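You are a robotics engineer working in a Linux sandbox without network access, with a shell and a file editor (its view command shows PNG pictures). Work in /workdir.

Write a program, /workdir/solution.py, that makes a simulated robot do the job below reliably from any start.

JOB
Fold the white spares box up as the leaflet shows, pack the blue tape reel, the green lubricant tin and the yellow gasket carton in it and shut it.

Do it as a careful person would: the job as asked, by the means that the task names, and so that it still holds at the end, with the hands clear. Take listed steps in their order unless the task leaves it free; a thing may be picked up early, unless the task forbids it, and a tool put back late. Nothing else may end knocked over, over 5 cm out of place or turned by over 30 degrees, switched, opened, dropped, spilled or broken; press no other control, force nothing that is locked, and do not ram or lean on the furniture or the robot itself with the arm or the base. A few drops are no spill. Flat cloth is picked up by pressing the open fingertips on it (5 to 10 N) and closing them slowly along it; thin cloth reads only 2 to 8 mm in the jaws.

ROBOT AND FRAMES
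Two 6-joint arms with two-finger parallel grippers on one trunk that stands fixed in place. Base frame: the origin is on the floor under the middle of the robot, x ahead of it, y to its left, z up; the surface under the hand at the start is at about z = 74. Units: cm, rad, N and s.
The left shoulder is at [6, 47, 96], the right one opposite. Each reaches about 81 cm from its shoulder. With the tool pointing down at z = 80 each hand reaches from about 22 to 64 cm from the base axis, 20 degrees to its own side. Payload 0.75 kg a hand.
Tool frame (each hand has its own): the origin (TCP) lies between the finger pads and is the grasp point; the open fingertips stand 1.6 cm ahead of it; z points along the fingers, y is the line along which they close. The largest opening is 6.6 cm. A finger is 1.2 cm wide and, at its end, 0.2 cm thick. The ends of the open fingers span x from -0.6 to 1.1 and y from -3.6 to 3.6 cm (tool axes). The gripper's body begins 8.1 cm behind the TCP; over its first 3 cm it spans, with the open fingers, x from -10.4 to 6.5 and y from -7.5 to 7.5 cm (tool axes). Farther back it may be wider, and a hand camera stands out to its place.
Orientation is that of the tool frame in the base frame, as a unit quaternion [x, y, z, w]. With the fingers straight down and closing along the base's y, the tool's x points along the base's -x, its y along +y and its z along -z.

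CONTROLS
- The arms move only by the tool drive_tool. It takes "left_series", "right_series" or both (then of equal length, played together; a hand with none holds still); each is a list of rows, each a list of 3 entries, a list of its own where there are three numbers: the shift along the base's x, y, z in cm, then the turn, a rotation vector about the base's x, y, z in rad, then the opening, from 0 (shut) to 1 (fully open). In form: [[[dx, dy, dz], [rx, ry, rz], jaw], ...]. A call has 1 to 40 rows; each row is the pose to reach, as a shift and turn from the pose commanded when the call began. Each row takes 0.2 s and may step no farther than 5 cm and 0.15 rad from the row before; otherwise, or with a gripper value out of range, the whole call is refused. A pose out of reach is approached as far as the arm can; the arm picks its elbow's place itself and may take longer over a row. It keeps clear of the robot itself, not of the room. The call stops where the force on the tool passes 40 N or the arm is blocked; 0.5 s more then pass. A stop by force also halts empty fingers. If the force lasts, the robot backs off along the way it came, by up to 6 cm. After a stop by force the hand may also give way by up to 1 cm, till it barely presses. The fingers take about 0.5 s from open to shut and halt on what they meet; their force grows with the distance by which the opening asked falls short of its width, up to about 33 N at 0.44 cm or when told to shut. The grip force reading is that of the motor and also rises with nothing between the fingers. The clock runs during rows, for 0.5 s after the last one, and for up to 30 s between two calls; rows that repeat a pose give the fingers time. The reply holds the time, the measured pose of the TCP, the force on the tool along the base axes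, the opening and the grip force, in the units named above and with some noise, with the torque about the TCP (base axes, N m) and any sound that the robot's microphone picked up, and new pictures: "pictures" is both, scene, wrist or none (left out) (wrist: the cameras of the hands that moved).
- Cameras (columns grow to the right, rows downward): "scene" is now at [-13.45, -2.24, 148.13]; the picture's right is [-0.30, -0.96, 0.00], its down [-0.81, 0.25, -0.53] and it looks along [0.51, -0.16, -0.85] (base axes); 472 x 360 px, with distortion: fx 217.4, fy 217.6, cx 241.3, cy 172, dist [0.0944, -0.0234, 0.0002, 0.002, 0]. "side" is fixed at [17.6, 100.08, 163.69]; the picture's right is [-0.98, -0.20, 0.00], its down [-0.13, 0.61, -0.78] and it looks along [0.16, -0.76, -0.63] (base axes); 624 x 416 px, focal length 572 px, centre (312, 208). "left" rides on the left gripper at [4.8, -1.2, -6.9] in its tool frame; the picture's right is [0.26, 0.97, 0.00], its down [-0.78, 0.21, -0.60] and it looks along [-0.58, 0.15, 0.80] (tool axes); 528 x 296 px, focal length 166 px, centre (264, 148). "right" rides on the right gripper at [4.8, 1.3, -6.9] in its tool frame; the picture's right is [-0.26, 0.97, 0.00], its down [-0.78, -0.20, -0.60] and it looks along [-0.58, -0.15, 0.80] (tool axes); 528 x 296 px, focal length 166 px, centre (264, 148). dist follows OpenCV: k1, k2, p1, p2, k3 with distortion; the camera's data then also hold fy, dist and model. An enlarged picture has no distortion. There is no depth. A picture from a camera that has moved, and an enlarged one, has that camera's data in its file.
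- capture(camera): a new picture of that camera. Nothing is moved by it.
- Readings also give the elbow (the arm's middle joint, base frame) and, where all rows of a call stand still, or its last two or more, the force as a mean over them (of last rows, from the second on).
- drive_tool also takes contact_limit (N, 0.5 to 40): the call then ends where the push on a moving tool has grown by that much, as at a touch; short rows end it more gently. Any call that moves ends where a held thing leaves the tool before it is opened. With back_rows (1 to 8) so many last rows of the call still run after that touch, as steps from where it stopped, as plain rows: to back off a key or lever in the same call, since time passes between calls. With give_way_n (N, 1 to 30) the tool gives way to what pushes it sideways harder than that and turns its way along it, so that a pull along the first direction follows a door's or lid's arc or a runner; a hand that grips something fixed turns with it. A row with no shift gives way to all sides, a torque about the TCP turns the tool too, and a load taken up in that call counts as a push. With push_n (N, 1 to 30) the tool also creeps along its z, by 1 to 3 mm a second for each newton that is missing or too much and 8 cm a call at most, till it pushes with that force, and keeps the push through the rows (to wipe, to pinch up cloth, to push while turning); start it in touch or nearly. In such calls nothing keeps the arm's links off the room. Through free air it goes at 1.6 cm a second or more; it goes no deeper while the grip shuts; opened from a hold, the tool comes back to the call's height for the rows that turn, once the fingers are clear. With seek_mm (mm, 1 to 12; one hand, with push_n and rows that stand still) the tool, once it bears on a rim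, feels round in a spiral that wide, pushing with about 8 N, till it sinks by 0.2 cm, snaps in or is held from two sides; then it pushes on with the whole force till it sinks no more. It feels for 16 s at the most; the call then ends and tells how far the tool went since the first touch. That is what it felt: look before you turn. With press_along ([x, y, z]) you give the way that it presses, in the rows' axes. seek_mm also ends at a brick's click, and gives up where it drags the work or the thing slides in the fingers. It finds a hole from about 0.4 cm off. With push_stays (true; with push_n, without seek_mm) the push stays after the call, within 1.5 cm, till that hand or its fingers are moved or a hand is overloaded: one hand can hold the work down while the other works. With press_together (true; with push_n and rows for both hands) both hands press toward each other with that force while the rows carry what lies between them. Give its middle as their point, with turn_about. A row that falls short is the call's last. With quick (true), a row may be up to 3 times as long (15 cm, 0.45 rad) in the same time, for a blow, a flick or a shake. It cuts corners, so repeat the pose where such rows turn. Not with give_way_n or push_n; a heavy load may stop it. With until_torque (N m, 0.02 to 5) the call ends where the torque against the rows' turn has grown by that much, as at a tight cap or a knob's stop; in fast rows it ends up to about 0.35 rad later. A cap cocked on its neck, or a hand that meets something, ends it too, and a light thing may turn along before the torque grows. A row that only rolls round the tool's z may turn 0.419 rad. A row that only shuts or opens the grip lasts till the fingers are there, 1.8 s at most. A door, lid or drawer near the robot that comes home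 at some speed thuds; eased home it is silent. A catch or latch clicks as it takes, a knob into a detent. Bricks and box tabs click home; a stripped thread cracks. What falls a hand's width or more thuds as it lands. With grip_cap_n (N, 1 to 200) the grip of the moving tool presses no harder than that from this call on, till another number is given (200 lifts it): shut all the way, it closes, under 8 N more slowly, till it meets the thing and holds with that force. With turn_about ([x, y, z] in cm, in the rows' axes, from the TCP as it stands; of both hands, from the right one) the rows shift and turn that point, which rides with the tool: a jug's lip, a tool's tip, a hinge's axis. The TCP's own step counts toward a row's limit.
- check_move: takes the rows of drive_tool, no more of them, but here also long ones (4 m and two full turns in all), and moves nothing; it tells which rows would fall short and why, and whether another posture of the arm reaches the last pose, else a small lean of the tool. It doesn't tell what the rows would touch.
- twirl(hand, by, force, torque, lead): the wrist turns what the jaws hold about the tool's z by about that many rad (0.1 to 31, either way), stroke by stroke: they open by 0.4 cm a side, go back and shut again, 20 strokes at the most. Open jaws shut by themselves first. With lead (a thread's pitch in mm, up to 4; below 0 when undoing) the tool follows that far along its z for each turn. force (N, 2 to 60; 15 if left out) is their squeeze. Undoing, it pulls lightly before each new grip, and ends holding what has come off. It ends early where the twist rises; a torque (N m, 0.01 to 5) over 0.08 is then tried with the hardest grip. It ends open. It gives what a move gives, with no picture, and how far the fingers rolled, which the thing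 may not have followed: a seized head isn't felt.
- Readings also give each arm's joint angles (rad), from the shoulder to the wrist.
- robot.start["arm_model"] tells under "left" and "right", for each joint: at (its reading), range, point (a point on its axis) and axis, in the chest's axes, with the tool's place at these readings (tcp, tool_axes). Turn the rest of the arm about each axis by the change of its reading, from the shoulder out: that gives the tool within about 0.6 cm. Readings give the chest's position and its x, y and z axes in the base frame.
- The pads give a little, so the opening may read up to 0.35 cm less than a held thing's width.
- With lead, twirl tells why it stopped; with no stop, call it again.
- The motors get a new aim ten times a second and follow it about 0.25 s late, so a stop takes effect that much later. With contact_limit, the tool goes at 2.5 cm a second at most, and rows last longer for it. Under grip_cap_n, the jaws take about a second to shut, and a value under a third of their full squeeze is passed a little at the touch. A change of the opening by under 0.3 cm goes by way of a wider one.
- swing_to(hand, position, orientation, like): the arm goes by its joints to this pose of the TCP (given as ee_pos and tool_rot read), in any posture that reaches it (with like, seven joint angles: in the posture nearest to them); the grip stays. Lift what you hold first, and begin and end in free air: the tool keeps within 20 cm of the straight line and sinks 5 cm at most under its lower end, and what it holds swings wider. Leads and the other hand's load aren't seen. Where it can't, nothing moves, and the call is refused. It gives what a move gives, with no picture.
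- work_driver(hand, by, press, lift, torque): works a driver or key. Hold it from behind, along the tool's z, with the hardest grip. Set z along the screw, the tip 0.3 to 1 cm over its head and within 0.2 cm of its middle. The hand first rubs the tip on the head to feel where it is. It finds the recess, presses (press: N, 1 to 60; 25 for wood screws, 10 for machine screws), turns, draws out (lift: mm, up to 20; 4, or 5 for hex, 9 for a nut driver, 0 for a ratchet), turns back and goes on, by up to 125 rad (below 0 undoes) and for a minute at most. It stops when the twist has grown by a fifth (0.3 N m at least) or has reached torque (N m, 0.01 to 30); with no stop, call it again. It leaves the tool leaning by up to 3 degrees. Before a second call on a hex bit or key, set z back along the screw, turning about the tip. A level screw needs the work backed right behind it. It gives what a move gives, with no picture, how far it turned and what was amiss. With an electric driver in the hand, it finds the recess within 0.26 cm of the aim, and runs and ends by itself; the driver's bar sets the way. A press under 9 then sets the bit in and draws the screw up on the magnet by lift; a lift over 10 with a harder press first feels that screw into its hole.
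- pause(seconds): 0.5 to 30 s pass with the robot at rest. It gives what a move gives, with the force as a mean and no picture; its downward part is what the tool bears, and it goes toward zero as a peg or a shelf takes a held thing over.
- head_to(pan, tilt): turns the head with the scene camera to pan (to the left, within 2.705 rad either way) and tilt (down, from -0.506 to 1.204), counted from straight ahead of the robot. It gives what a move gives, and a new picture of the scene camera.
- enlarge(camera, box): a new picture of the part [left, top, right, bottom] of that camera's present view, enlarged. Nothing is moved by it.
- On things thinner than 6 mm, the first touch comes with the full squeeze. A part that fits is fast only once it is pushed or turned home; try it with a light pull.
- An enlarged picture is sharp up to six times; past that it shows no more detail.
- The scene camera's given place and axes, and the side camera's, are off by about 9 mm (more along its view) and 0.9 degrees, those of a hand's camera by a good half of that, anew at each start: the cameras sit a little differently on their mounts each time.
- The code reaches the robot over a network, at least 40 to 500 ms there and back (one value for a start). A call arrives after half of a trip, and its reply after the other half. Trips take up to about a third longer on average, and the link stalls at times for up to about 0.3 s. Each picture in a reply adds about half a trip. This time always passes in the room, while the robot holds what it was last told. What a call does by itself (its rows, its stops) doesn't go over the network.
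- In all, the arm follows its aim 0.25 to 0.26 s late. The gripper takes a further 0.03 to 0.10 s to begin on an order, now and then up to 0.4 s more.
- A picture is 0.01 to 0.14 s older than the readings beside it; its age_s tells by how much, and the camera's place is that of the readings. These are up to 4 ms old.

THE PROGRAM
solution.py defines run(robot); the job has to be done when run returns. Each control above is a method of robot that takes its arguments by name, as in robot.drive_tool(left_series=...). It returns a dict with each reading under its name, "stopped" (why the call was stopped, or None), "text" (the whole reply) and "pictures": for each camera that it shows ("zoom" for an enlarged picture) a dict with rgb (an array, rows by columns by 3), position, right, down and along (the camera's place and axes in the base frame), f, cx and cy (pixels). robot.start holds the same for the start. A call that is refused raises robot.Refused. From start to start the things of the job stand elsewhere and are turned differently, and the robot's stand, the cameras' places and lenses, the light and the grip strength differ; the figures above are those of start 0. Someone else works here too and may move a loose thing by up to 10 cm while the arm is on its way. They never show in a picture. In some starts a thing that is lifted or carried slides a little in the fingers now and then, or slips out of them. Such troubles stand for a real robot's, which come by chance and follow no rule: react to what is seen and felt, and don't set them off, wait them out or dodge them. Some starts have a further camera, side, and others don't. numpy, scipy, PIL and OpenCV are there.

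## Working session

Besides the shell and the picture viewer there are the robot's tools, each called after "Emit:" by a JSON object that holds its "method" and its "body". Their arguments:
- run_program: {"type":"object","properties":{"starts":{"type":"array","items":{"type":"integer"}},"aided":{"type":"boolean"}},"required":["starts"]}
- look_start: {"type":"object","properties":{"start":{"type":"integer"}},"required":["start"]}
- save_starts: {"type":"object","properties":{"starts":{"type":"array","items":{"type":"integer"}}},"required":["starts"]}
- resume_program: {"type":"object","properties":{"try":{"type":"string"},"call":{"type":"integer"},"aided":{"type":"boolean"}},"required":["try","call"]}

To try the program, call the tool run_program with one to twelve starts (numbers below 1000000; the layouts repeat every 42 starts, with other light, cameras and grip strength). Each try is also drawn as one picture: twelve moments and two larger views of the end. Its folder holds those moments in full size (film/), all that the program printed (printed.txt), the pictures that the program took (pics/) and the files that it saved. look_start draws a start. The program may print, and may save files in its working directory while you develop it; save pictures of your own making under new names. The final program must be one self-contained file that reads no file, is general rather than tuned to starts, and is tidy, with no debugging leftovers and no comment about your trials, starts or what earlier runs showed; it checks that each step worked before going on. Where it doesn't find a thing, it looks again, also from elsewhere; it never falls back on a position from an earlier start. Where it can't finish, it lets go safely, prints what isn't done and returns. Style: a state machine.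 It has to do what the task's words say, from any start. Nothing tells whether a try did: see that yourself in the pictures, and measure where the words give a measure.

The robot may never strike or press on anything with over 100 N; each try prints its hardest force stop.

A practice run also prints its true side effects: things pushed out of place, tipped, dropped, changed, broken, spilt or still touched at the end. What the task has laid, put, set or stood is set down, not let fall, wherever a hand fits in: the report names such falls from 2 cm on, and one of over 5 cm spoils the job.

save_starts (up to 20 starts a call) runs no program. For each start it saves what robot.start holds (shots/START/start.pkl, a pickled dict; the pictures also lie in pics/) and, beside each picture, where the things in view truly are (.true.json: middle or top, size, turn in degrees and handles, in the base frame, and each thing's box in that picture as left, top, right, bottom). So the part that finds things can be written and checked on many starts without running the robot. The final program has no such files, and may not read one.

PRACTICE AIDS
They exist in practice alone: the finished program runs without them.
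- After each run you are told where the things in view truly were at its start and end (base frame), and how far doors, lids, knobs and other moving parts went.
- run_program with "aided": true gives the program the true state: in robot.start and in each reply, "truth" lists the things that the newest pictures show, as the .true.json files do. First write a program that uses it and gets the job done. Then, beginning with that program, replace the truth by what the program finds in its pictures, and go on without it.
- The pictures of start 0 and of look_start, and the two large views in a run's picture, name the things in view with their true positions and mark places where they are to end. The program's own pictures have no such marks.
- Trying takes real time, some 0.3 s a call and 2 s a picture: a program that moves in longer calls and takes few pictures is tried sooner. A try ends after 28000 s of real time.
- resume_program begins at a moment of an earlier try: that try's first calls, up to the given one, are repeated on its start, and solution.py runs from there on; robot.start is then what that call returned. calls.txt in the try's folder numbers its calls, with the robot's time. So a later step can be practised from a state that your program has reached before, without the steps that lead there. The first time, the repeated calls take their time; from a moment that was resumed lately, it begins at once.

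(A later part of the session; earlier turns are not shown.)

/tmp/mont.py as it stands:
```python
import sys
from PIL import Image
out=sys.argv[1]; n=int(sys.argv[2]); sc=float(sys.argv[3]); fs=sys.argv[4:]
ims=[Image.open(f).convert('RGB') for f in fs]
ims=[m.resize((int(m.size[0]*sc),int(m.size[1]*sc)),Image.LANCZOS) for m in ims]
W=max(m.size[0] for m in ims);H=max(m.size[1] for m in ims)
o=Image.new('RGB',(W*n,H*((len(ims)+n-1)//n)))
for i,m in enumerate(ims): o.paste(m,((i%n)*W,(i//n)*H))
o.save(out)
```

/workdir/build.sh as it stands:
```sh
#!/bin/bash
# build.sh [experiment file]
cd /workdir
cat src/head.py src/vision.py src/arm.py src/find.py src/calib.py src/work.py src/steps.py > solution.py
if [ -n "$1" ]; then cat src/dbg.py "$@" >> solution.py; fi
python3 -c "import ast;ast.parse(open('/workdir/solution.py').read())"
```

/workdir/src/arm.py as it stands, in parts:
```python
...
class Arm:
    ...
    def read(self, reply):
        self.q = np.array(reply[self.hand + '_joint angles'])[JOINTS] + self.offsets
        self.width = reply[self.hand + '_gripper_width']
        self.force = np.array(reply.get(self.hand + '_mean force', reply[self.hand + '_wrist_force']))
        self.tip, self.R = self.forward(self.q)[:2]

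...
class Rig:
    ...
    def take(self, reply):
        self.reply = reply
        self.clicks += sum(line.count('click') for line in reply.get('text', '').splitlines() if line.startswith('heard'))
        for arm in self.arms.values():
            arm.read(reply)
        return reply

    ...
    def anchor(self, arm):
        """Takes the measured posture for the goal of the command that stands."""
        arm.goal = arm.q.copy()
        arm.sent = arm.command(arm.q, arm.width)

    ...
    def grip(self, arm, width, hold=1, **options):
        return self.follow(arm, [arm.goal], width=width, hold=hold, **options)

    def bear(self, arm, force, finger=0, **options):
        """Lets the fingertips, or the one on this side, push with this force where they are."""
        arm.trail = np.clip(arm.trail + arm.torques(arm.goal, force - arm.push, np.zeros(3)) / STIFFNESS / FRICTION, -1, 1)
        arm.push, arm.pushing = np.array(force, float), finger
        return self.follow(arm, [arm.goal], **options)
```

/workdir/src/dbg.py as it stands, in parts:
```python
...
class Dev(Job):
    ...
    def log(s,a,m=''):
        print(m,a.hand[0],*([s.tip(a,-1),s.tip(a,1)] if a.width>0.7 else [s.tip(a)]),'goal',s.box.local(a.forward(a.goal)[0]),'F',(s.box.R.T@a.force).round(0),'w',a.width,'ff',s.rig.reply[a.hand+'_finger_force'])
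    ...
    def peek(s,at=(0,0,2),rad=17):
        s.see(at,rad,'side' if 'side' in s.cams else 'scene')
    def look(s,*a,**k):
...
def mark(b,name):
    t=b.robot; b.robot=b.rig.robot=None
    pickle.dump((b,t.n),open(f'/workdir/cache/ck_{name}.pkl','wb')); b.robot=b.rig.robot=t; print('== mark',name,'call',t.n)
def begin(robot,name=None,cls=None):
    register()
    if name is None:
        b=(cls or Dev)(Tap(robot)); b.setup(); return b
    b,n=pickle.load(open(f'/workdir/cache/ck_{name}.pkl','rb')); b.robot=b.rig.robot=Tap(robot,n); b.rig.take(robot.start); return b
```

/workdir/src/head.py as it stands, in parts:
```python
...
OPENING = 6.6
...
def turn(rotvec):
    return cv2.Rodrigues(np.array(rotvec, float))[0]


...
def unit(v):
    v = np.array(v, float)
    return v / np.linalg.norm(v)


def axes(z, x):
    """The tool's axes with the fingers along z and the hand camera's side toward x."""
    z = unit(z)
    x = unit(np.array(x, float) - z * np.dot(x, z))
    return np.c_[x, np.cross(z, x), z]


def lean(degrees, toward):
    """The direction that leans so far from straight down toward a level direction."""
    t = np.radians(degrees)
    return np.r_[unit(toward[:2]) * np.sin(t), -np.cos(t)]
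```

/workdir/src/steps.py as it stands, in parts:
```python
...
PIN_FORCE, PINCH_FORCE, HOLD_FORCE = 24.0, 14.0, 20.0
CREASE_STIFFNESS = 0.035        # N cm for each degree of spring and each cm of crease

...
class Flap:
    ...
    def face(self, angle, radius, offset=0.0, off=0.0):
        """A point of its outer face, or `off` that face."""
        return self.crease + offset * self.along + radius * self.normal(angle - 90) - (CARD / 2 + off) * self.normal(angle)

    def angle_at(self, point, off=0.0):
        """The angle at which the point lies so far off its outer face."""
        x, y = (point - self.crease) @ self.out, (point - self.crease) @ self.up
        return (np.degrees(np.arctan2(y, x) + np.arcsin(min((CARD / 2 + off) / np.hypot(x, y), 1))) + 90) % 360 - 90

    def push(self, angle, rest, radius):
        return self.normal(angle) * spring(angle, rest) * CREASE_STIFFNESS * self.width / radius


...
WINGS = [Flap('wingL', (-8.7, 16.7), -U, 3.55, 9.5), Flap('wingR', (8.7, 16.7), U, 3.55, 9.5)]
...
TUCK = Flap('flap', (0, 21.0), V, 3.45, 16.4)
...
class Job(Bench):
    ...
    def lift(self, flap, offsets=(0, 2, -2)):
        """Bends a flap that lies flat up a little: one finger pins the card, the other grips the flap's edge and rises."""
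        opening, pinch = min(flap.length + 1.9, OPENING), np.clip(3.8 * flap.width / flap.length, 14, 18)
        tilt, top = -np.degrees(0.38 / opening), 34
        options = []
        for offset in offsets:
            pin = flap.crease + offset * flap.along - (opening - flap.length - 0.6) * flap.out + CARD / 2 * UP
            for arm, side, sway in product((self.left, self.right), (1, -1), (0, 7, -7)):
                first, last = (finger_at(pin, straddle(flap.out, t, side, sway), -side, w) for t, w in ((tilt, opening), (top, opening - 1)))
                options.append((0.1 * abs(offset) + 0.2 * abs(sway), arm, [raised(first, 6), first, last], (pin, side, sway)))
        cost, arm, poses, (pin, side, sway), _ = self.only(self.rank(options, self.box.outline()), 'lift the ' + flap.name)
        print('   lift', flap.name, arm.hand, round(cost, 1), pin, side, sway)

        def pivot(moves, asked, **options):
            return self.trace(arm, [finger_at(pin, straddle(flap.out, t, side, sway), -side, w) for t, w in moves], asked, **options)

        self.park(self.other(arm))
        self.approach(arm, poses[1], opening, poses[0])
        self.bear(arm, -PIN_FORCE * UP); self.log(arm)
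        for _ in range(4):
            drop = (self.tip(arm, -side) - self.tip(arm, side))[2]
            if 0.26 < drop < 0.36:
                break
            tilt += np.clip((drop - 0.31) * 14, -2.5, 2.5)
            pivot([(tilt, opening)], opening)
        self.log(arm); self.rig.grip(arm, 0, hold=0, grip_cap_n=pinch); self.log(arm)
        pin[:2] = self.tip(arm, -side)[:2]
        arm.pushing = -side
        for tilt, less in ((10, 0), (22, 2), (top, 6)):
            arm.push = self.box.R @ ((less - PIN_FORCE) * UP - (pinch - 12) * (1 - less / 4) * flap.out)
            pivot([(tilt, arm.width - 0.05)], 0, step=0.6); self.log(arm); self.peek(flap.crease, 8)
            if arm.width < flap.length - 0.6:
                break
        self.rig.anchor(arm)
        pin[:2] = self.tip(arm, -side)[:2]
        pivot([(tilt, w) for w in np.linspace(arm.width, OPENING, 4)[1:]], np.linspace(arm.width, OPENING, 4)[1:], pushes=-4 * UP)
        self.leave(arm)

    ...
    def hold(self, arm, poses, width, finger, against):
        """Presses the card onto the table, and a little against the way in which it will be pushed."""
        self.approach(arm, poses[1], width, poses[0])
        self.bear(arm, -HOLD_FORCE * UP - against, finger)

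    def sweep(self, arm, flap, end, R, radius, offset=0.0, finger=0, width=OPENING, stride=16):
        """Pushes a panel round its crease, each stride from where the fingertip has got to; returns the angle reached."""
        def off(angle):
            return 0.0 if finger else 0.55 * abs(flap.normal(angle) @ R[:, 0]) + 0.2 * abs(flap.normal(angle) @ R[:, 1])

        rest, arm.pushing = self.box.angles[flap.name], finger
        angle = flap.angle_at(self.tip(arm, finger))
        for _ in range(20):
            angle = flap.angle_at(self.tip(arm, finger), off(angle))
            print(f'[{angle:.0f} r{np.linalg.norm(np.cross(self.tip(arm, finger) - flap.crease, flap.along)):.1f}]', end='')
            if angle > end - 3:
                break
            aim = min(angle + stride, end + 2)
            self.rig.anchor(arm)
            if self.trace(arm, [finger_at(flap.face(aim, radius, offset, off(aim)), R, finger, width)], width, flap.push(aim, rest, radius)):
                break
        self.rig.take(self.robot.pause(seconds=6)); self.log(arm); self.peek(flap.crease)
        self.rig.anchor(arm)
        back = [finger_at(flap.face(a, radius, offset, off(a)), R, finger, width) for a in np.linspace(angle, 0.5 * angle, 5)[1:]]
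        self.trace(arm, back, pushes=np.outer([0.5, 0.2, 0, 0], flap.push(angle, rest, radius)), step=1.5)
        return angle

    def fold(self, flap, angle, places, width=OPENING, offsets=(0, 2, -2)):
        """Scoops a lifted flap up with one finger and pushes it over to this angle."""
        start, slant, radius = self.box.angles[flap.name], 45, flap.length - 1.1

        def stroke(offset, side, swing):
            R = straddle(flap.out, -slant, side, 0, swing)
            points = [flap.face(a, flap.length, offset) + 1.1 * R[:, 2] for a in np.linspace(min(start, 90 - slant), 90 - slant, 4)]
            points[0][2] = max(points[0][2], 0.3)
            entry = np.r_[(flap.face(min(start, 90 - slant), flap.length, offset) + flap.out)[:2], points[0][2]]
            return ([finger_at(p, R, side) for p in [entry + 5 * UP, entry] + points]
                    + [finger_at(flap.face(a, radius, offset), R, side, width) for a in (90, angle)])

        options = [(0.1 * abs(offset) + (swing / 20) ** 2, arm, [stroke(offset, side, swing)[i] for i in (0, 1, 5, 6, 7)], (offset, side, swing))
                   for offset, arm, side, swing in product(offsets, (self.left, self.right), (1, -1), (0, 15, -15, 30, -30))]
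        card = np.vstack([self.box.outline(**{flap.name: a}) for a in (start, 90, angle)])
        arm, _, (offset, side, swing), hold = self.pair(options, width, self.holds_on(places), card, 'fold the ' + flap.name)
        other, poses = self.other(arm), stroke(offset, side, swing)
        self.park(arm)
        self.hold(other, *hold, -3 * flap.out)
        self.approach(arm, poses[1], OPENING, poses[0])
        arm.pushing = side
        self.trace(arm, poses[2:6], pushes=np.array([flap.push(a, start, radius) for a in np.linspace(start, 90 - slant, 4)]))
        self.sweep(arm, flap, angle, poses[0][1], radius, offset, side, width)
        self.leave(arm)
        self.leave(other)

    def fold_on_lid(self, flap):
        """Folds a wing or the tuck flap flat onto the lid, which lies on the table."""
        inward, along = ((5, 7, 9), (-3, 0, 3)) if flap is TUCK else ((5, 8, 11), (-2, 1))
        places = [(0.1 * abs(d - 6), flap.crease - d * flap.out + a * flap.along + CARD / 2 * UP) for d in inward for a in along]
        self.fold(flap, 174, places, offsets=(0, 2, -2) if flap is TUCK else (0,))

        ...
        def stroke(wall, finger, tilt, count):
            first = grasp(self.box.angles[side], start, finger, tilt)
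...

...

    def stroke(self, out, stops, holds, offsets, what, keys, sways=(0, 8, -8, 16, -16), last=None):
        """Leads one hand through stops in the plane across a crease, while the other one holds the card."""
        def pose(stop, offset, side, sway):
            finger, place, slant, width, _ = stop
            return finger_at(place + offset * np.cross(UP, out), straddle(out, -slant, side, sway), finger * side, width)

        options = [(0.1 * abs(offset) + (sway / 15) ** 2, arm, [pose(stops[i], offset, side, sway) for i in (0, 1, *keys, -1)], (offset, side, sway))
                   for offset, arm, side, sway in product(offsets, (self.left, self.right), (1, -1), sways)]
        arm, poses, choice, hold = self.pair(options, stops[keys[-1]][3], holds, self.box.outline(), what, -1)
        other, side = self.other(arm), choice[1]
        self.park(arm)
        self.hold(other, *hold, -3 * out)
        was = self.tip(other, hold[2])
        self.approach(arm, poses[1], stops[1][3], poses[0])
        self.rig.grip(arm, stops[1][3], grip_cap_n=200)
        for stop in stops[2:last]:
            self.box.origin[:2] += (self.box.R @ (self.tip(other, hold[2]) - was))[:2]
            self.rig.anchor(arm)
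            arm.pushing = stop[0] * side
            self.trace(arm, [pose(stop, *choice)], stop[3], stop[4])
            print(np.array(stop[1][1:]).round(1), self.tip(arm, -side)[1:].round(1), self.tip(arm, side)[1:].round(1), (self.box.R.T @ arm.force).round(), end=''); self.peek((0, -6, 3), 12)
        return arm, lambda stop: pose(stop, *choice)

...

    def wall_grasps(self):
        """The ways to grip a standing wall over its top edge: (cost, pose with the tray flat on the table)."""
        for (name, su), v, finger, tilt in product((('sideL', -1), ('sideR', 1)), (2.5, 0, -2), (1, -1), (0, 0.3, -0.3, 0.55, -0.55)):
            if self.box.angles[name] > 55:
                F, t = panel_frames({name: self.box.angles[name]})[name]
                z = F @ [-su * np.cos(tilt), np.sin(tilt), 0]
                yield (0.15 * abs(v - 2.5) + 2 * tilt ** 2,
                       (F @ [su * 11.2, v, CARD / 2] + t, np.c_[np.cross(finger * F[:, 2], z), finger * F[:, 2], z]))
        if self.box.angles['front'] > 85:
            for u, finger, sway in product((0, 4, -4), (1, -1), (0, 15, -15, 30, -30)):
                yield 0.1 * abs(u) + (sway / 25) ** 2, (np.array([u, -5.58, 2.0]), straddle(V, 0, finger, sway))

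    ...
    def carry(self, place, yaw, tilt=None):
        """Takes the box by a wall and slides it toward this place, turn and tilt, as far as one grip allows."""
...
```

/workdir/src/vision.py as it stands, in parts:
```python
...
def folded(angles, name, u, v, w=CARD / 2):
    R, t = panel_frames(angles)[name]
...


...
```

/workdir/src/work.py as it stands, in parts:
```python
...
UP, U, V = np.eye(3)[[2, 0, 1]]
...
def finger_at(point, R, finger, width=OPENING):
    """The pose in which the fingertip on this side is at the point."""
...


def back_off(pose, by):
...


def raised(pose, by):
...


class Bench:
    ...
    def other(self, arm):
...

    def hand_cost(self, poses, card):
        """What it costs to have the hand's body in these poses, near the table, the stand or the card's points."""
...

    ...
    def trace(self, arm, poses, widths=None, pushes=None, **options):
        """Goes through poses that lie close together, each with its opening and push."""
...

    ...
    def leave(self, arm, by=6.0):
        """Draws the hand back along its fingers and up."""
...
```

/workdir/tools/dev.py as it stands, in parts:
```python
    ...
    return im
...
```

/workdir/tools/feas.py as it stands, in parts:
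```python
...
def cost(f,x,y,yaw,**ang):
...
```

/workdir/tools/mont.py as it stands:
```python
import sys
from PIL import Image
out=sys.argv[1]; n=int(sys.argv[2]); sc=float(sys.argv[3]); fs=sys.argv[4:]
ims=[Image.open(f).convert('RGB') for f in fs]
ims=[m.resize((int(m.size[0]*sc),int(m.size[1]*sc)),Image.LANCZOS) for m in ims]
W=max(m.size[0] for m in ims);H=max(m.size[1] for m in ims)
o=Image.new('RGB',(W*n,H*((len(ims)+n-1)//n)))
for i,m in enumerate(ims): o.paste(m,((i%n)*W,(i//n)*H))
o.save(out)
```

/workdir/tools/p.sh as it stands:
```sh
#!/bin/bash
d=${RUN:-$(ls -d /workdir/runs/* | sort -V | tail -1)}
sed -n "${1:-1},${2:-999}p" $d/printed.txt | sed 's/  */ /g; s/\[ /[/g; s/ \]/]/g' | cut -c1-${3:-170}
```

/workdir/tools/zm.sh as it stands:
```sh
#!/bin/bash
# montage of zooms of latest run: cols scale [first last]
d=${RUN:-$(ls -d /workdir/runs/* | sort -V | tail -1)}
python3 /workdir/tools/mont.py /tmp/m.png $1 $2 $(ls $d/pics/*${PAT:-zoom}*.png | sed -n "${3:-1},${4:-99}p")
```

View /workdir/runs/069_start31/film.png

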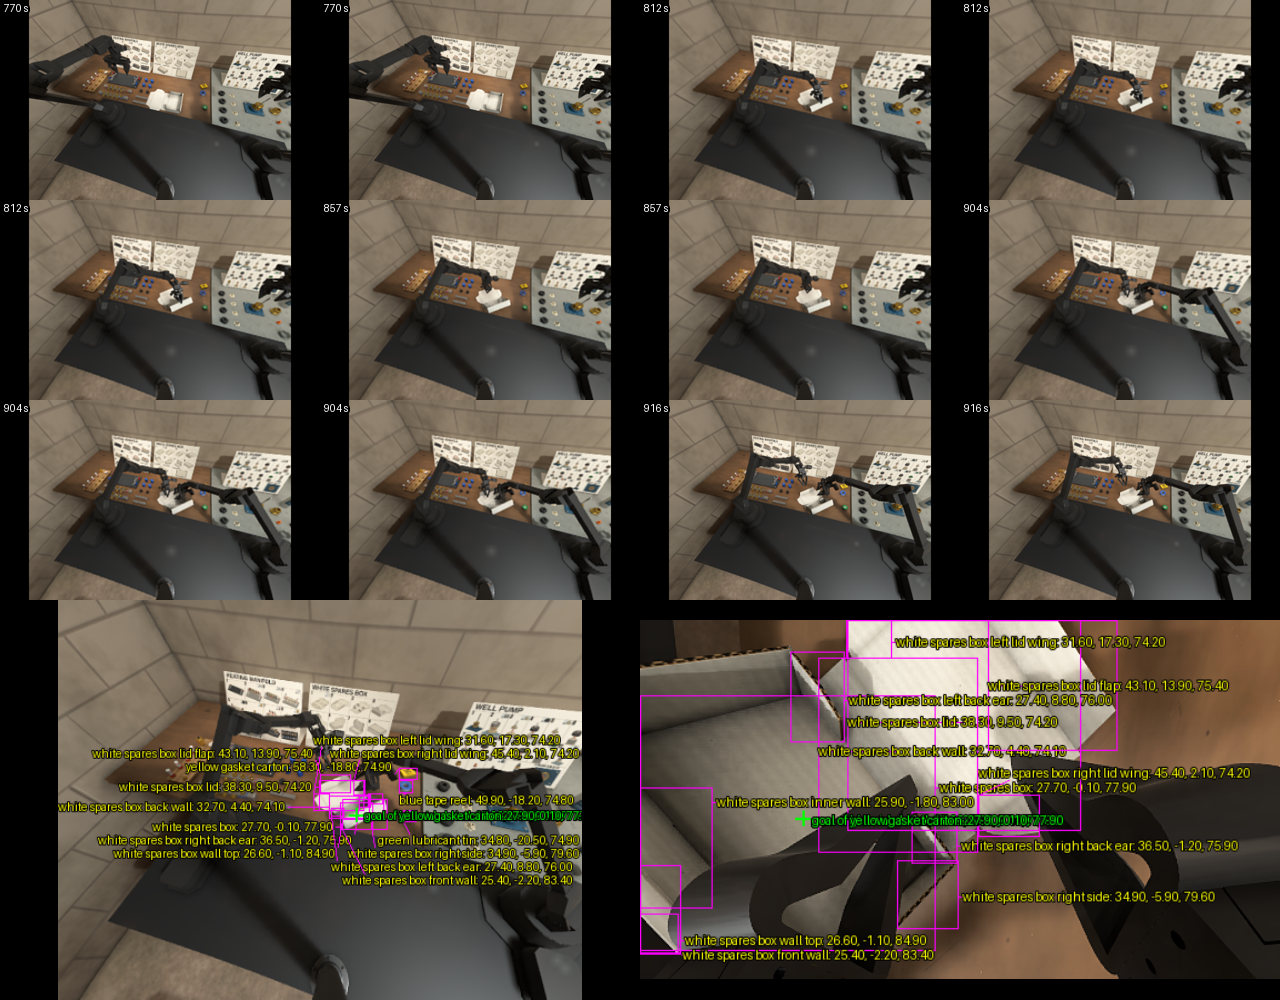

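```bash
cd /workdir; python3 - <<'E'
import re
s=open('src/steps.py').read()
s=s.replace("arm.push = self.box.R @ ((less - PIN_FORCE) * UP - (pinch - 12) * (1 - less / 4) * flap.out)","arm.push = self.box.R @ ((less - PIN_FORCE) * UP - (2 - less / 2) * flap.out)")
old=s[s.index("        rest, arm.pushing = self.box.angles[flap.name], finger\n"):s.index("    def fold(self, flap")]
new='''        rest, arm.pushing, share = self.box.angles[flap.name], finger, FEED
        angle = flap.angle_at(self.tip(arm, finger))
        for _ in range(40):
            tip = self.tip(arm, finger)
            out = np.linalg.norm(np.cross(tip - flap.crease, flap.along))
            print(f'[{flap.angle_at(tip, off(angle)):.0f} r{out:.1f} {share:.1f}]', end='')
            if out > flap.length + 0.3:
                break
            gain, angle = flap.angle_at(tip, off(angle)) - angle, flap.angle_at(tip, off(angle))
            if angle > end - 3:
                self.rig.take(self.robot.pause(seconds=5)); self.log(arm); self.peek(flap.crease)
                break
            share = np.clip(share + 0.012 * (0.7 * stride - gain), 0.2, 1.6) if _ else share
            aim = min(angle + stride, end + 2)
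            self.rig.anchor(arm)
            if self.trace(arm, [finger_at(flap.face(aim, radius, offset, off(aim)), R, finger, width)], width, share * flap.push(aim, rest, radius)):
                break
        self.rig.anchor(arm)
        back = [finger_at(flap.face(a, radius, offset, off(a)), R, finger, width) for a in np.linspace(angle, 0.5 * angle, 5)[1:]]
        if out < flap.length + 0.3:
            self.trace(arm, back, pushes=np.outer([0.5, 0.2, 0, 0], share * flap.push(angle, rest, radius)), step=1.5)
        return angle

'''
s=s.replace(old,new)
s=s.replace("pushes=np.array([flap.push(a, start, radius) for a in","pushes=FEED * np.array([flap.push(a, start, radius) for a in")
s=s.replace("CREASE_STIFFNESS = 0.035 ","FEED = 0.5                      # the share of a crease's force that is pushed with before it is felt\nCREASE_STIFFNESS = 0.035 ")
s=s.replace("self.fold(flap, 174, places","self.fold(flap, 168, places")
open('src/steps.py','w').write(s)
E
cat > /tmp/e.py <<'E'
def run(robot):
    b=begin(robot,'tuck0'); rig=b.rig; L,Rr=b.left,b.right; robot=b.robot
    for a in (L,Rr): rig.anchor(a)
    b.watch=('back','lid','flap','wingL','wingR'); b.look()
    b.fold_on_lid(TUCK); b.look(); mark(b,'tuck')
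    b.carry(np.array([23.5,7.0]),np.radians(-80)); b.look(); print(b.box.origin,np.degrees(b.box.yaw)); mark(b,'atwings')
    for f in WINGS:
        for i in range(3):
            b.lift(f,(0,)); b.look()
            if b.box.angles[f.name]>8: break
        mark(b,f.name+'0')
        b.fold_on_lid(f); b.look(); mark(b,f.name)
E
./build.sh /tmp/e.py
```

```text
(no output)
```

Emit:
{"method": "resume_program", "body": {"try": "069_start31", "call": 417, "aided": true}}

```text
start 31: the program crashed; ended at 1060 s after 106 calls; force stops 0; side effects: none; picture: runs/070_start31/film.png
truly, at the start (base frame, cm): white spares box middle [33.6, -0.5, 74.1], turned -74.0 degrees; blue tape reel middle [49.9, -18.2, 74.8], turned -95.0 degrees; white spares box inside top [33.7, -0.5, 74.3], turned -74.0 degrees; green lubricant tin middle [34.8, -20.5, 74.9], turned -124.0 degrees; yellow gasket carton middle [58.3, -18.8, 74.9], turned 120.0 degrees; black diffuser middle [36.1, -34.2, 75.2], turned -90.0 degrees; black diffuser middle [27.3, -34.2, 75.2], turned -90.0 degrees; black diffuser middle [44.9, -34.2, 75.2], turned -90.0 degrees; white spares box back wall middle [41.3, 1.8, 74.1], turned to -0.0 degrees (shut 90.0, open 0.0); white spares box left side middle [30.4, 10.3, 74.1], turned to 0.0 degrees (shut 90.0, open 0.0); white spares box left back ear middle [38.1, 12.6, 74.1], turned to 0.0 degrees (shut 90.0, open 0.0); cream impeller middle [36.1, -43.0, 75.0], turned -73.0 degrees; white spares box front wall middle [25.8, -2.8, 74.1], turned to -0.0 degrees (shut 90.0, open 0.0); white spares box left front ear middle [22.4, 8.0, 74.1], turned to -0.0 degrees (shut 90.0, open 0.0); white spares box wall top middle [23.4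, -3.5, 74.1], turned to -0.0 degrees (shut 90.0, open 0.0); cream impeller middle [27.3, -43.0, 75.0], turned -90.0 degrees
truly, at the end (base frame, cm): white spares box middle [24.3, 5.8, 77.9], turned -78.0 degrees; blue tape reel middle [49.9, -18.2, 74.8], turned -95.0 degrees; white spares box inside top [24.5, 5.9, 77.9], turned -78.0 degrees; green lubricant tin middle [34.8, -20.5, 74.9], turned -124.0 degrees; yellow gasket carton middle [58.3, -18.8, 74.9], turned 120.0 degrees; white spares box right lid wing middle [40.6, -1.2, 74.2], turned to 1.5 degrees (shut 90.0, open 0.0); white spares box right back ear middle [31.2, 0.4, 75.9], turned to 87.8 degrees (shut 90.0, open 0.0); white spares box lid flap middle [43.1, 9.8, 75.8], turned to 101.2 degrees (shut 90.0, open 0.0); white spares box right side middle [27.5, -2.8, 79.6], turned to 90.2 degrees (shut 90.0, open 0.0); white spares box lid middle [38.2, 8.8, 74.2], turned to -0.1 degrees (shut 90.0, open 0.0); white spares box back wall middle [30.8, 7.2, 74.2], turned to 39.9 degrees (shut 90.0, open 0.0); white spares box wall top middle [22.8, 5.5, 84.9], turned to 81.4 degrees (shut 90.0, open 0.0); white spares box inner wall middle [21.8, 5.3, 83.0], turned to 97.6 degrees (shut 90.0, open 0.0); white spares box left lid wing middle [36.7, 17.0, 75.7], turned to 100.7 degrees (shut 90.0, open 0.0); white spares box front wall middle [21.2, 5.2, 83.4], turned to 89.4 degrees (shut 90.0, open 0.0); white spares box left back ear middle [28.5, 13.6, 76.0], turned to 88.8 degrees (shut 90.0, open 0.0)
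truly, parts that move: white spares box back wall turns from 90 (shut) to 0 (open) degrees: -0 at the start, -0.4 to 88.8 on the way, 39.9 at the end; white spares box left side turns from 90 (shut) to 0 (open) degrees: 0 at the start, 0 to 90.5 on the way, 88.8 at the end; white spares box left back ear turns from 90 (shut) to 0 (open) degrees: 0 at the start, 0 to 89.5 on the way, 88.8 at the end; white spares box front wall turns from 90 (shut) to 0 (open) degrees: -0 at the start, -0 to 90.7 on the way, 89.4 at the end; white spares box left front ear turns from 90 (shut) to 0 (open) degrees: -0 at the start, -0 to -0 on the way, -0 at the end; white spares box wall top turns from 90 (shut) to 0 (open) degrees: -0 at the start, -0 to 81.7 on the way, 81.4 at the end; white spares box inner wall turns from 90 (shut) to 0 (open) degrees: 99.3 at the start, 97.6 to 100.8 on the way, 97.6 at the end; white spares box right side turns from 90 (shut) to 0 (open) degrees: 90.3 at the start, 90.2 to 90.3 on the way, 90.2 at the end
5.] w 4.17 ff 11.9
 l [-8.14 16.87  0.23] [-12.15  16.87   0.89] goal [-10.19  16.89   0.64] F [-9. -2. 25.] w 4.07 ff 12.0
   see ([24.0, 8.5, 77.9], -78.0, 40) back 39.6 wingL 17.6 flap 101.3
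 l [-8.1  16.9   0.27] [-11.82  16.86   1.65] goal [-10.03  16.89   1.03] F [-12.  -3.  28.] w 3.97 ff 12.2
   see ([24.1, 8.4, 77.9], -78.0, 40) back 39.6 wingL 31.3 flap 101.3
 l [-8.72 16.9   0.3 ] [-11.54  16.82   2.13] goal [-9.79 16.89  1.38] F [-13.  -4.  25.] w 3.36 ff 11.3
   see ([24.1, 8.4, 77.9], -78.0, 40) back 39.6 wingL 40.5 flap 101.3
   see ([24.2, 7.9, 77.9], -78.0, 39) back 39.4 wingL 17.3 flap 101.3
== mark wingL0 call 486
   pair fold the wingL left [3.2 1.1 2.1 4.1] [0 1 0] hold [ 2.3  15.7   0.43] [-0.5   0.18 -0.85] 3.0
[39 r2.5 0.5][50 r2.4 0.5][72 r2.5 0.5][89 r2.6 0.4][111 r2.7 0.3][125 r2.6 0.2][141 r2.5 0.2][159 r2.6 0.2][169 r2.5 0.2] l [-1.58 16.56  5.24] [-6.19 16.62  0.67] goal [-3.98 16.7   3.03] F [-0. -1.  6.] w 6.49 ff 0.1
   see ([24.1, 7.8, 77.9], -78.0, 39) back 39.4 wingR 0.7 wingL 171.6 flap 101.3
   see ([23.7, 7.7, 77.9], -79.0, 40) back 39.7 wingR 0.7 wingL 100.8 flap 101.3
== mark wingL call 512
   lift wingR left 3.7 [ 7.4  16.7   0.28] -1 7
 l [12.83 16.79  0.  ] [ 7.49 16.68  0.28] goal [10.11 16.7   0.09] F [-11.  -1.  28.] w 5.35 ff 0.0
 l [12.83 16.79  0.  ] [ 7.49 16.68  0.28] goal [10.11 16.7   0.09] F [-11.  -1.  28.] w 5.35 ff 0.0
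 l [12.6  16.81  0.07] [ 7.73 16.69  0.31] goal [10.11 16.7   0.09] F [-5.  1. 29.] w 4.88 ff 13.4
 l [ 8.34 16.71  0.29] goal [10.11 16.69  0.7 ] F [-13.  -5.  27.] w 0.63 ff 5.5
   see ([23.9, 7.0, 77.9], -78.0, 40) back 39.6 wingR 1.6 wingL 100.8 flap 101.2
   see ([24.3, 5.8, 77.9], -78.0, 40) back 39.9 wingR 1.5 wingL 100.7 flap 101.2
Traceback (most recent call last):
  File "solution.py", line 1447, in run
    b.lift(f,(0,)); b.look()
    ~~~~~~^^^^^^^^
  File "solution.py", line 1006, in lift
    cost, arm, poses, (pin, side, sway), _ = self.only(self.rank(options, self.box.outline()), 'lift the ' + flap.name)
                                             ~~~~~~~~~^^^^^^^^^^^^^^^^^^^^^^^^^^^^^^^^^^^^^^^^^^^^^^^^^^^^^^^^^^^^^^^^^
  File "solution.py", line 1036, in only
    raise Failed(f'no hand can reach to {what}')
sol.Failed: no hand can reach to lift the wingR
```

```bash
cd /workdir; tools/p.sh 1 30 200; tools/zm.sh 3 0.7
```

```text
 see ([28.2, 0.3, 77.9], -47.0, 39) sideR 90 sideL 89 earBR 88 earBL 89 top 81 back 40.3 lid -1.4 wingR 0.7 flap 9.3
 pair fold the flap left [1.9 0.5 1.2 3.] [2 1 0] hold [3. 14. 0.43] [-0.46 0.26 -0.85] 5.0
[46 r3.0 0.5][94 r2.5 0.5][93 r2.1 0.2][120 r2.2 0.3][139 r2.3 0.2][152 r2.4 0.2][172 r2.4 0.2] l [-2.15 14.03 5.19] [-2.12 18.62 0.68] goal [-2. 16.4 3.11] F [-6. -2. 8.] w 6.44 ff 0.1
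 see ([28.2, 0.1, 78.0], -47.0, 40) inner 98 back 40.2 wingR 0.7 flap 172.0
 see ([28.1, -0.1, 78.0], -47.0, 40) front 89 back 40.2 wingR 0.7 flap 101.5
== mark tuck call 445
 carry the box left 0.3 [0. -5.58 2.] [0. 0. -1.] (array([23.5, 7.]), np.float64(-1.3962634015954634), np.float64(40.2))
 l [-9.9 1.04 9.28] [-9.55 1.59 8.73] goal [-9.64 1.34 8.98] F [7. -0. -2.] w 0.85 ff 23.2
 see ([24.3, 7.5, 77.9], -80.0, 40) back 40.0 wingR 0.7
[23.31 7.04 74.07] -79.58038307212296
== mark atwings call 456
 lift wingL left 0.3 [-7.4 16.7 0.28] 1 0
 l [-7.38 16.75 0.3] [-12.69 16.89 -0.05] goal [-10.13 16.69 0.09] F [5. 5. 24.] w 5.32 ff 0.0
 l [-7.38 16.75 0.3] [-12.69 16.89 -0.05] goal [-10.13 16.69 0.09] F [5. 5. 24.] w 5.32 ff 0.0
 l [-8.09 16.7 0.19] [-12.34 16.82 -0.07] goal [-10.13 16.69 0.09] F [3. 4. 24.] w 4.26 ff 13.4
 l [-8.14 16.68 0.2] [-12.26 16.71 0.88] goal [-10.16 16.7 0.65] F [-9. -1. 26.] w 4.18 ff 13.7
 see ([24.3, 7.8, 77.9], -79.0, 40) back 39.7 wingL 15.7 flap 101.4
 l [-8.82 16.32 0.26] goal [-10. 16.7 1.05] F [1. 4. 12.] w 0.0 ff 15.7
 see ([23.9, 8.3, 77.9], -79.0, 40) back 39.5 wingR 0.7 wingL 1.7 flap 101.3
 see ([23.9, 8.4, 77.9], -79.0, 40) back 39.7 wingL 1.8 flap 101.3
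 lift wingL left 0.3 [-7.4 16.7 0.28] 1 0
 l [-7.33 16.85 0.27] [-12.65 16.94 -0.08] goal [-10.13 16.69 0.09] F [7. 4. 24.] w 5.33 ff 0.0
 l [-7.33 16.85 0.27] [-12.65 16.94 -0.08] goal [-10.13 16.69 0.09] F [7. 4. 24.] w 5.33 ff 0.0
 l [-8.16 16.89 0.22] [-12.32 16.95 -0.04] goal [-10.13 16.69 0.09] F [3. 3. 25.] w 4.17 ff 11.9
 l [-8.14 16.87 0.23] [-12.15 16.87 0.89] goal [-10.19 16.89 0.64] F [-9. -2. 25.] w 4.07 ff 12.0
 see ([24.0, 8.5, 77.9], -78.0, 40) back 39.6 wingL 17.6 flap 101.3
 l [-8.1 16.9 0.27] [-11.82 16.86 1.65] goal [-10.03 16.89 1.03] F [-12. -3. 28.] w 3.97 ff 12.2
 see ([24.1, 8.4, 77.9], -78.0, 40) back 39.6 wingL 31.3 flap 101.3
 l [-8.72 16.9 0.3] [-11.54 16.82 2.13] goal [-9.79 16.89 1.38] F [-13. -4. 25.] w 3.36 ff 11.3
 see ([24.1, 8.4, 77.9], -78.0, 40) back 39.6 wingL 40.5 flap 101.3
```

View /tmp/m.png

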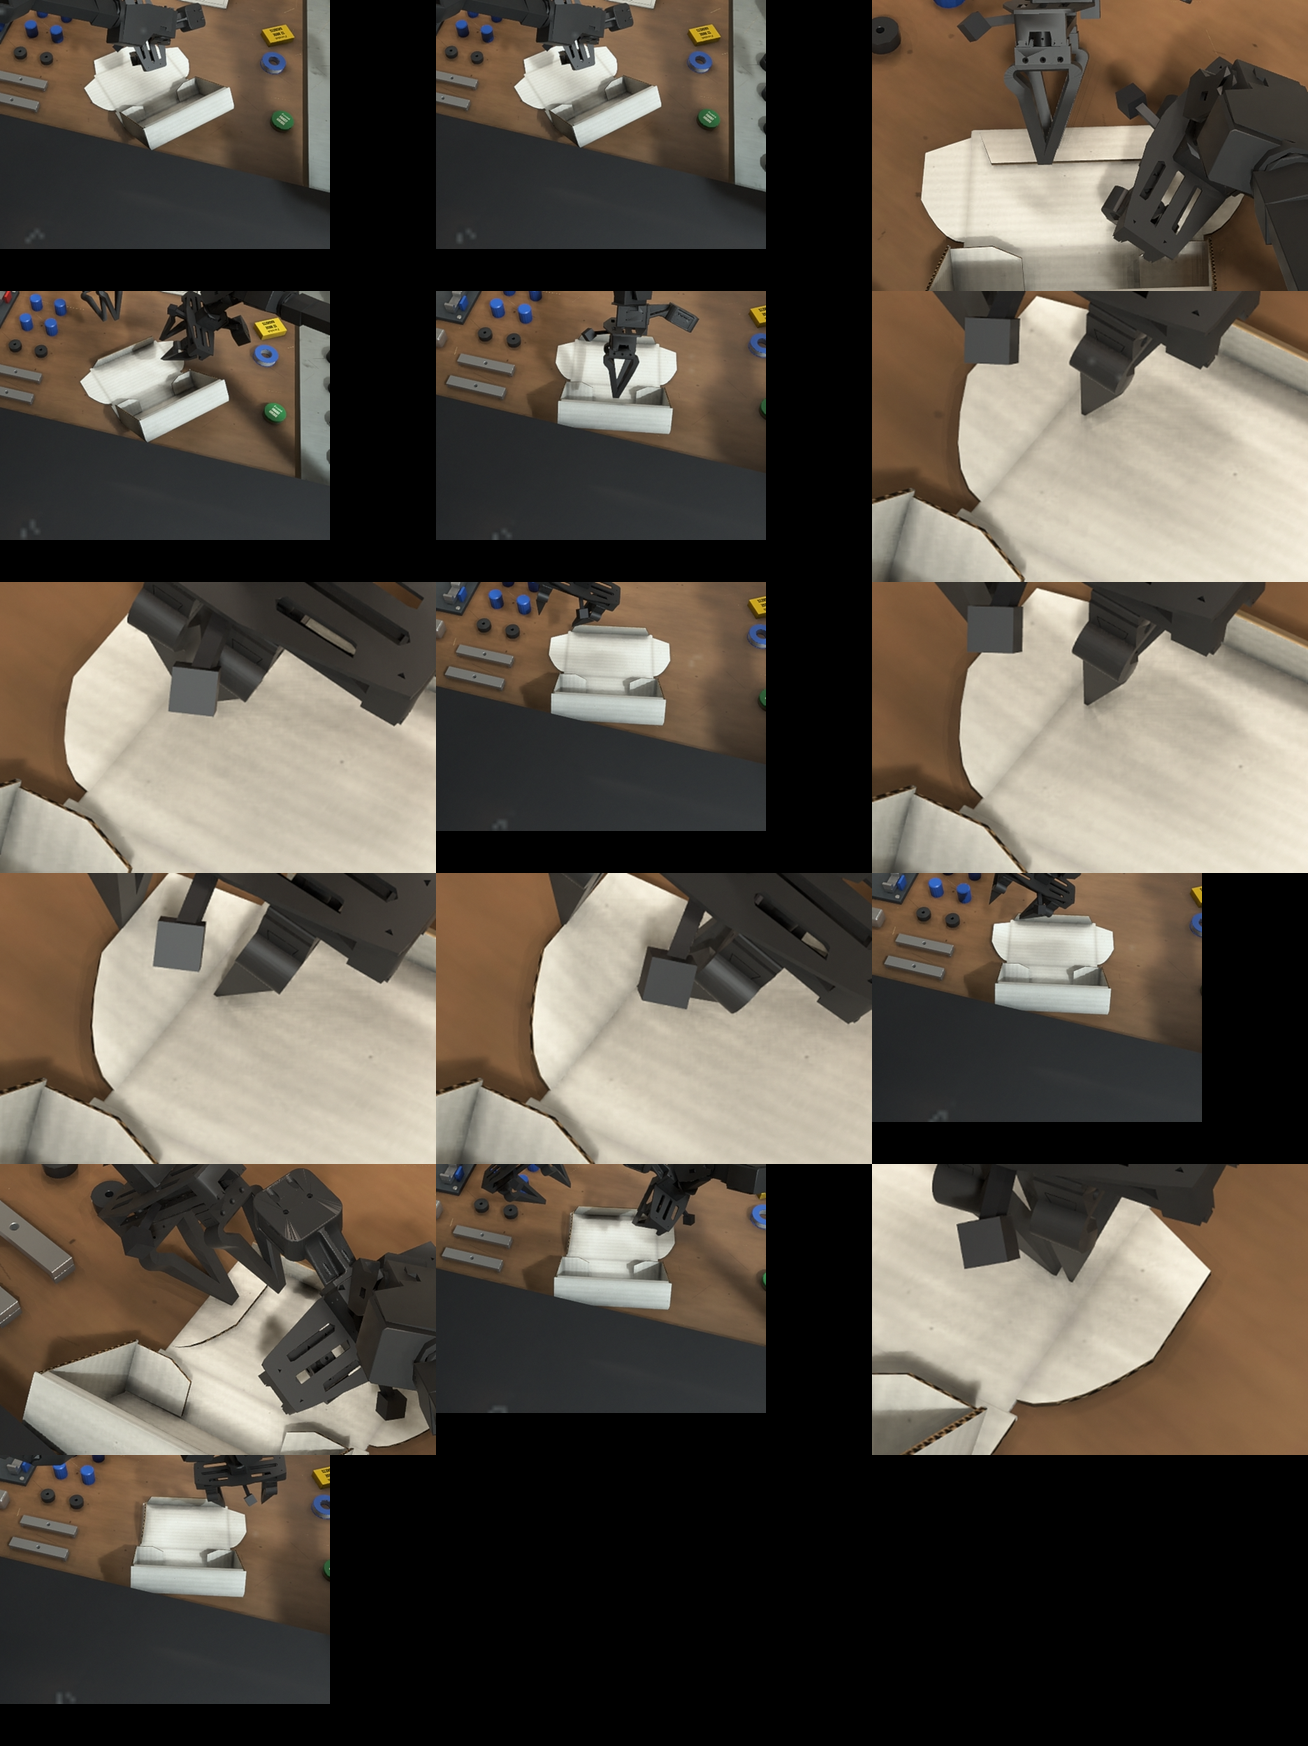

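```bash
cd /workdir; python3 - <<'E'
s=open('src/steps.py').read()
old=s[s.index("        opening, pinch = min(flap.length + 1.9"):s.index("        options = []\n        for offset in offsets:\n            pin =")]
s=s.replace(old,'''        opening, pinch = min(flap.length + 2.5, OPENING), np.clip(3.8 * flap.width / flap.length, 14, 17)
        tilt, top = -np.degrees(0.42 / opening), 30
''')
old=s[s.index("            if 0.26 < drop < 0.36:"):s.index("        self.rig.anchor(arm)\n        pin[:2] = self.tip(arm, -side)[:2]\n        pivot([(tilt, w)")]
s=s.replace(old,'''            if 0.31 < drop < 0.42:
                break
            tilt += np.clip((drop - 0.36) * 14, -2.5, 2.5)
            pivot([(tilt, opening)], opening)
        self.log(arm); self.rig.grip(arm, 0, hold=0, grip_cap_n=8); self.log(arm)
        self.bear(arm, -PIN_FORCE * UP, -side); self.log(arm)
        self.rig.grip(arm, 0, hold=1, grip_cap_n=pinch); self.log(arm)
        pin[:2] = self.tip(arm, -side)[:2]
        for tilt, less in ((8, 0), (19, 0), (top, 4)):
            arm.push = self.box.R @ ((less - PIN_FORCE) * UP)
            pivot([(tilt, arm.width - 0.05)], 0, step=0.6); self.log(arm); self.peek(flap.crease, 8)
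            if arm.width < flap.length - 0.6:
                break
''')
s=s.replace("FEED = 0.5 ","FEED = 0.35 ")
s=s.replace("0.2, 1.6) if _ else share","0.1, 1.6) if _ else share")
s=s.replace("def stroke(self, out, stops, holds, offsets, what, keys, sways=(0, 8, -8, 16, -16), last=None):","def stroke(self, out, stops, holds, offsets, what, keys, sways=(0, 8, -8, 16, -16), last=None, against=3):")
s=s.replace("        self.hold(other, *hold, -3 * out)\n        was","        self.hold(other, *hold, -against * out)\n        was")
s=s.replace("    def wall_grasps(self):",'''    def shut(self):
        """Pushes the lid over while the other hand bears on the front wall, and presses it home."""
        def holds(arm, card):
            options = []
            for u, slant, swing, side in product((0, 3, -3), (25, 35, 45), (0, 0.3, -0.3), (1, -1)):
                toward = turn(UP * swing) @ V
                pose = (np.array([u, -5.25, 4.85]), axes(lean(slant, toward), side * toward))
                options.append((0.1 * abs(u) + 10 * swing ** 2 + self.hand_cost([pose], card), [back_off(raised(pose, 3), 4), pose], 0, 0))
            return sorted(options, key=lambda o: o[0])

        def stop(back, lid, radius, force, off=0.0):
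            normal = turn(U * np.radians(back + lid)) @ UP
            return 1, folded({'back': back, 'lid': lid}, 'lid', 0, 10.22 + radius, -off), 45, 0, force * normal - 0.4 * force * UP * (back == 90)

        back, lid = self.box.angles['back'], self.box.angles['lid']
        first = stop(back, lid, 8.8, 0, 1.8)
        stops = [(1, first[1] + 5 * unit(V + UP), *first[2:]), first, stop(max(back, 62), lid, 9, 0.5, 0.3), stop(78, lid, 9, 1)]
        stops += [stop(90, max(angle, lid), radius, force) for angle, radius, force in
                  ((3, 9, 1.5), (12, 8.5, 2.5), (22, 8, 2.5), (35, 7.5, 2.5), (50, 7.5, 2.5), (62, 7.5, 2.5), (74, 7.5, 2.5), (83, 7.5, 3), (90, 7.5, 4))]
        arm, pose = self.stroke(V, stops, holds, (0, 2.5, -2.5), 'shut the lid', (4, 8), last=9, against=5)
        self.leave(self.other(arm))
        for place in stops[9:]:
            self.rig.anchor(arm)
            self.trace(arm, [pose(place)], 0, place[4]); self.log(arm); self.peek((0, 0, 3), 14)
        self.bear(arm, -12 * UP, hold=5); self.log(arm); self.peek((0, 0, 3), 14)
        self.leave(arm)

    def wall_grasps(self):''')
open('src/steps.py','w').write(s)
E
cat > /tmp/t.py <<'E'
exec(open('/workdir/tools/feas.py').read())
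A=dict(sideL=90,sideR=90,earBL=88,earBR=88,earFL=90,earFR=90,front=89.5,top=81,inner=98,back=42,flap=101,wingL=100,wingR=100)
for yaw in (-45,-25,0,20):
    print(yaw,[[cost(lambda p:p.shut(),x,y,yaw,**A) for y in (-4,2,8)] for x in (31,35,39)])
E
time python3 /tmp/t.py
```

```text
-45 [['12.5l', '11.6l', '11.2l'], [' 9.9l', ' 9.3l', ' 9.1l'], ['10.1l', ' 9.4l', ' 8.8l']]
-25 [[' 9.5l', ' 9.5l', ' 9.7l'], [' 9.1l', ' 9.1l', ' 9.3l'], [' 8.9l', ' 8.9l', ' 8.7l']]
0 [[' 8.7l', ' 8.7l', ' 8.7l'], [' 8.4l', ' 8.4l', ' 8.5l'], [' 8.2l', ' 8.2l', ' 8.2l']]
20 [[' 9.9l', ' 9.7l', ' 9.5l'], [' 9.4l', ' 9.3l', ' 9.2l'], [' 9.0l', ' 8.9l', ' 8.9l']]
real	0m22.114s
user	0m20.806s
sys	0m0.182s
```

```bash
cd /workdir; cat > /tmp/e.py <<'E'
def run(robot):
    b=begin(robot,'wingL'); rig=b.rig; L,Rr=b.left,b.right; robot=b.robot
    for a in (L,Rr): rig.anchor(a)
    b.watch=('back','lid','wingR'); b.look()
    f=WINGS[1]
    for i in range(4):
        try: b.lift(f,(0,))
        except Failed as e: print(e); b.carry(np.array([23.5,8.0]),np.radians(-80))
        b.look()
        if b.box.angles[f.name]>8: break
    mark(b,f.name+'0')
    b.fold_on_lid(f); b.look(); mark(b,f.name)
    b.carry(np.array([33,2.0]),np.radians(-30)); b.look(); print(b.box.origin,np.degrees(b.box.yaw))
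    b.carry(np.array([35,2.0]),np.radians(-5),0); b.look(); print(b.box.origin,np.degrees(b.box.yaw)); mark(b,'down')
    b.watch=('back','lid','flap')
    b.shut(); b.look(); mark(b,'shut')
E
./build.sh /tmp/e.py
```

```text
(no output)
```

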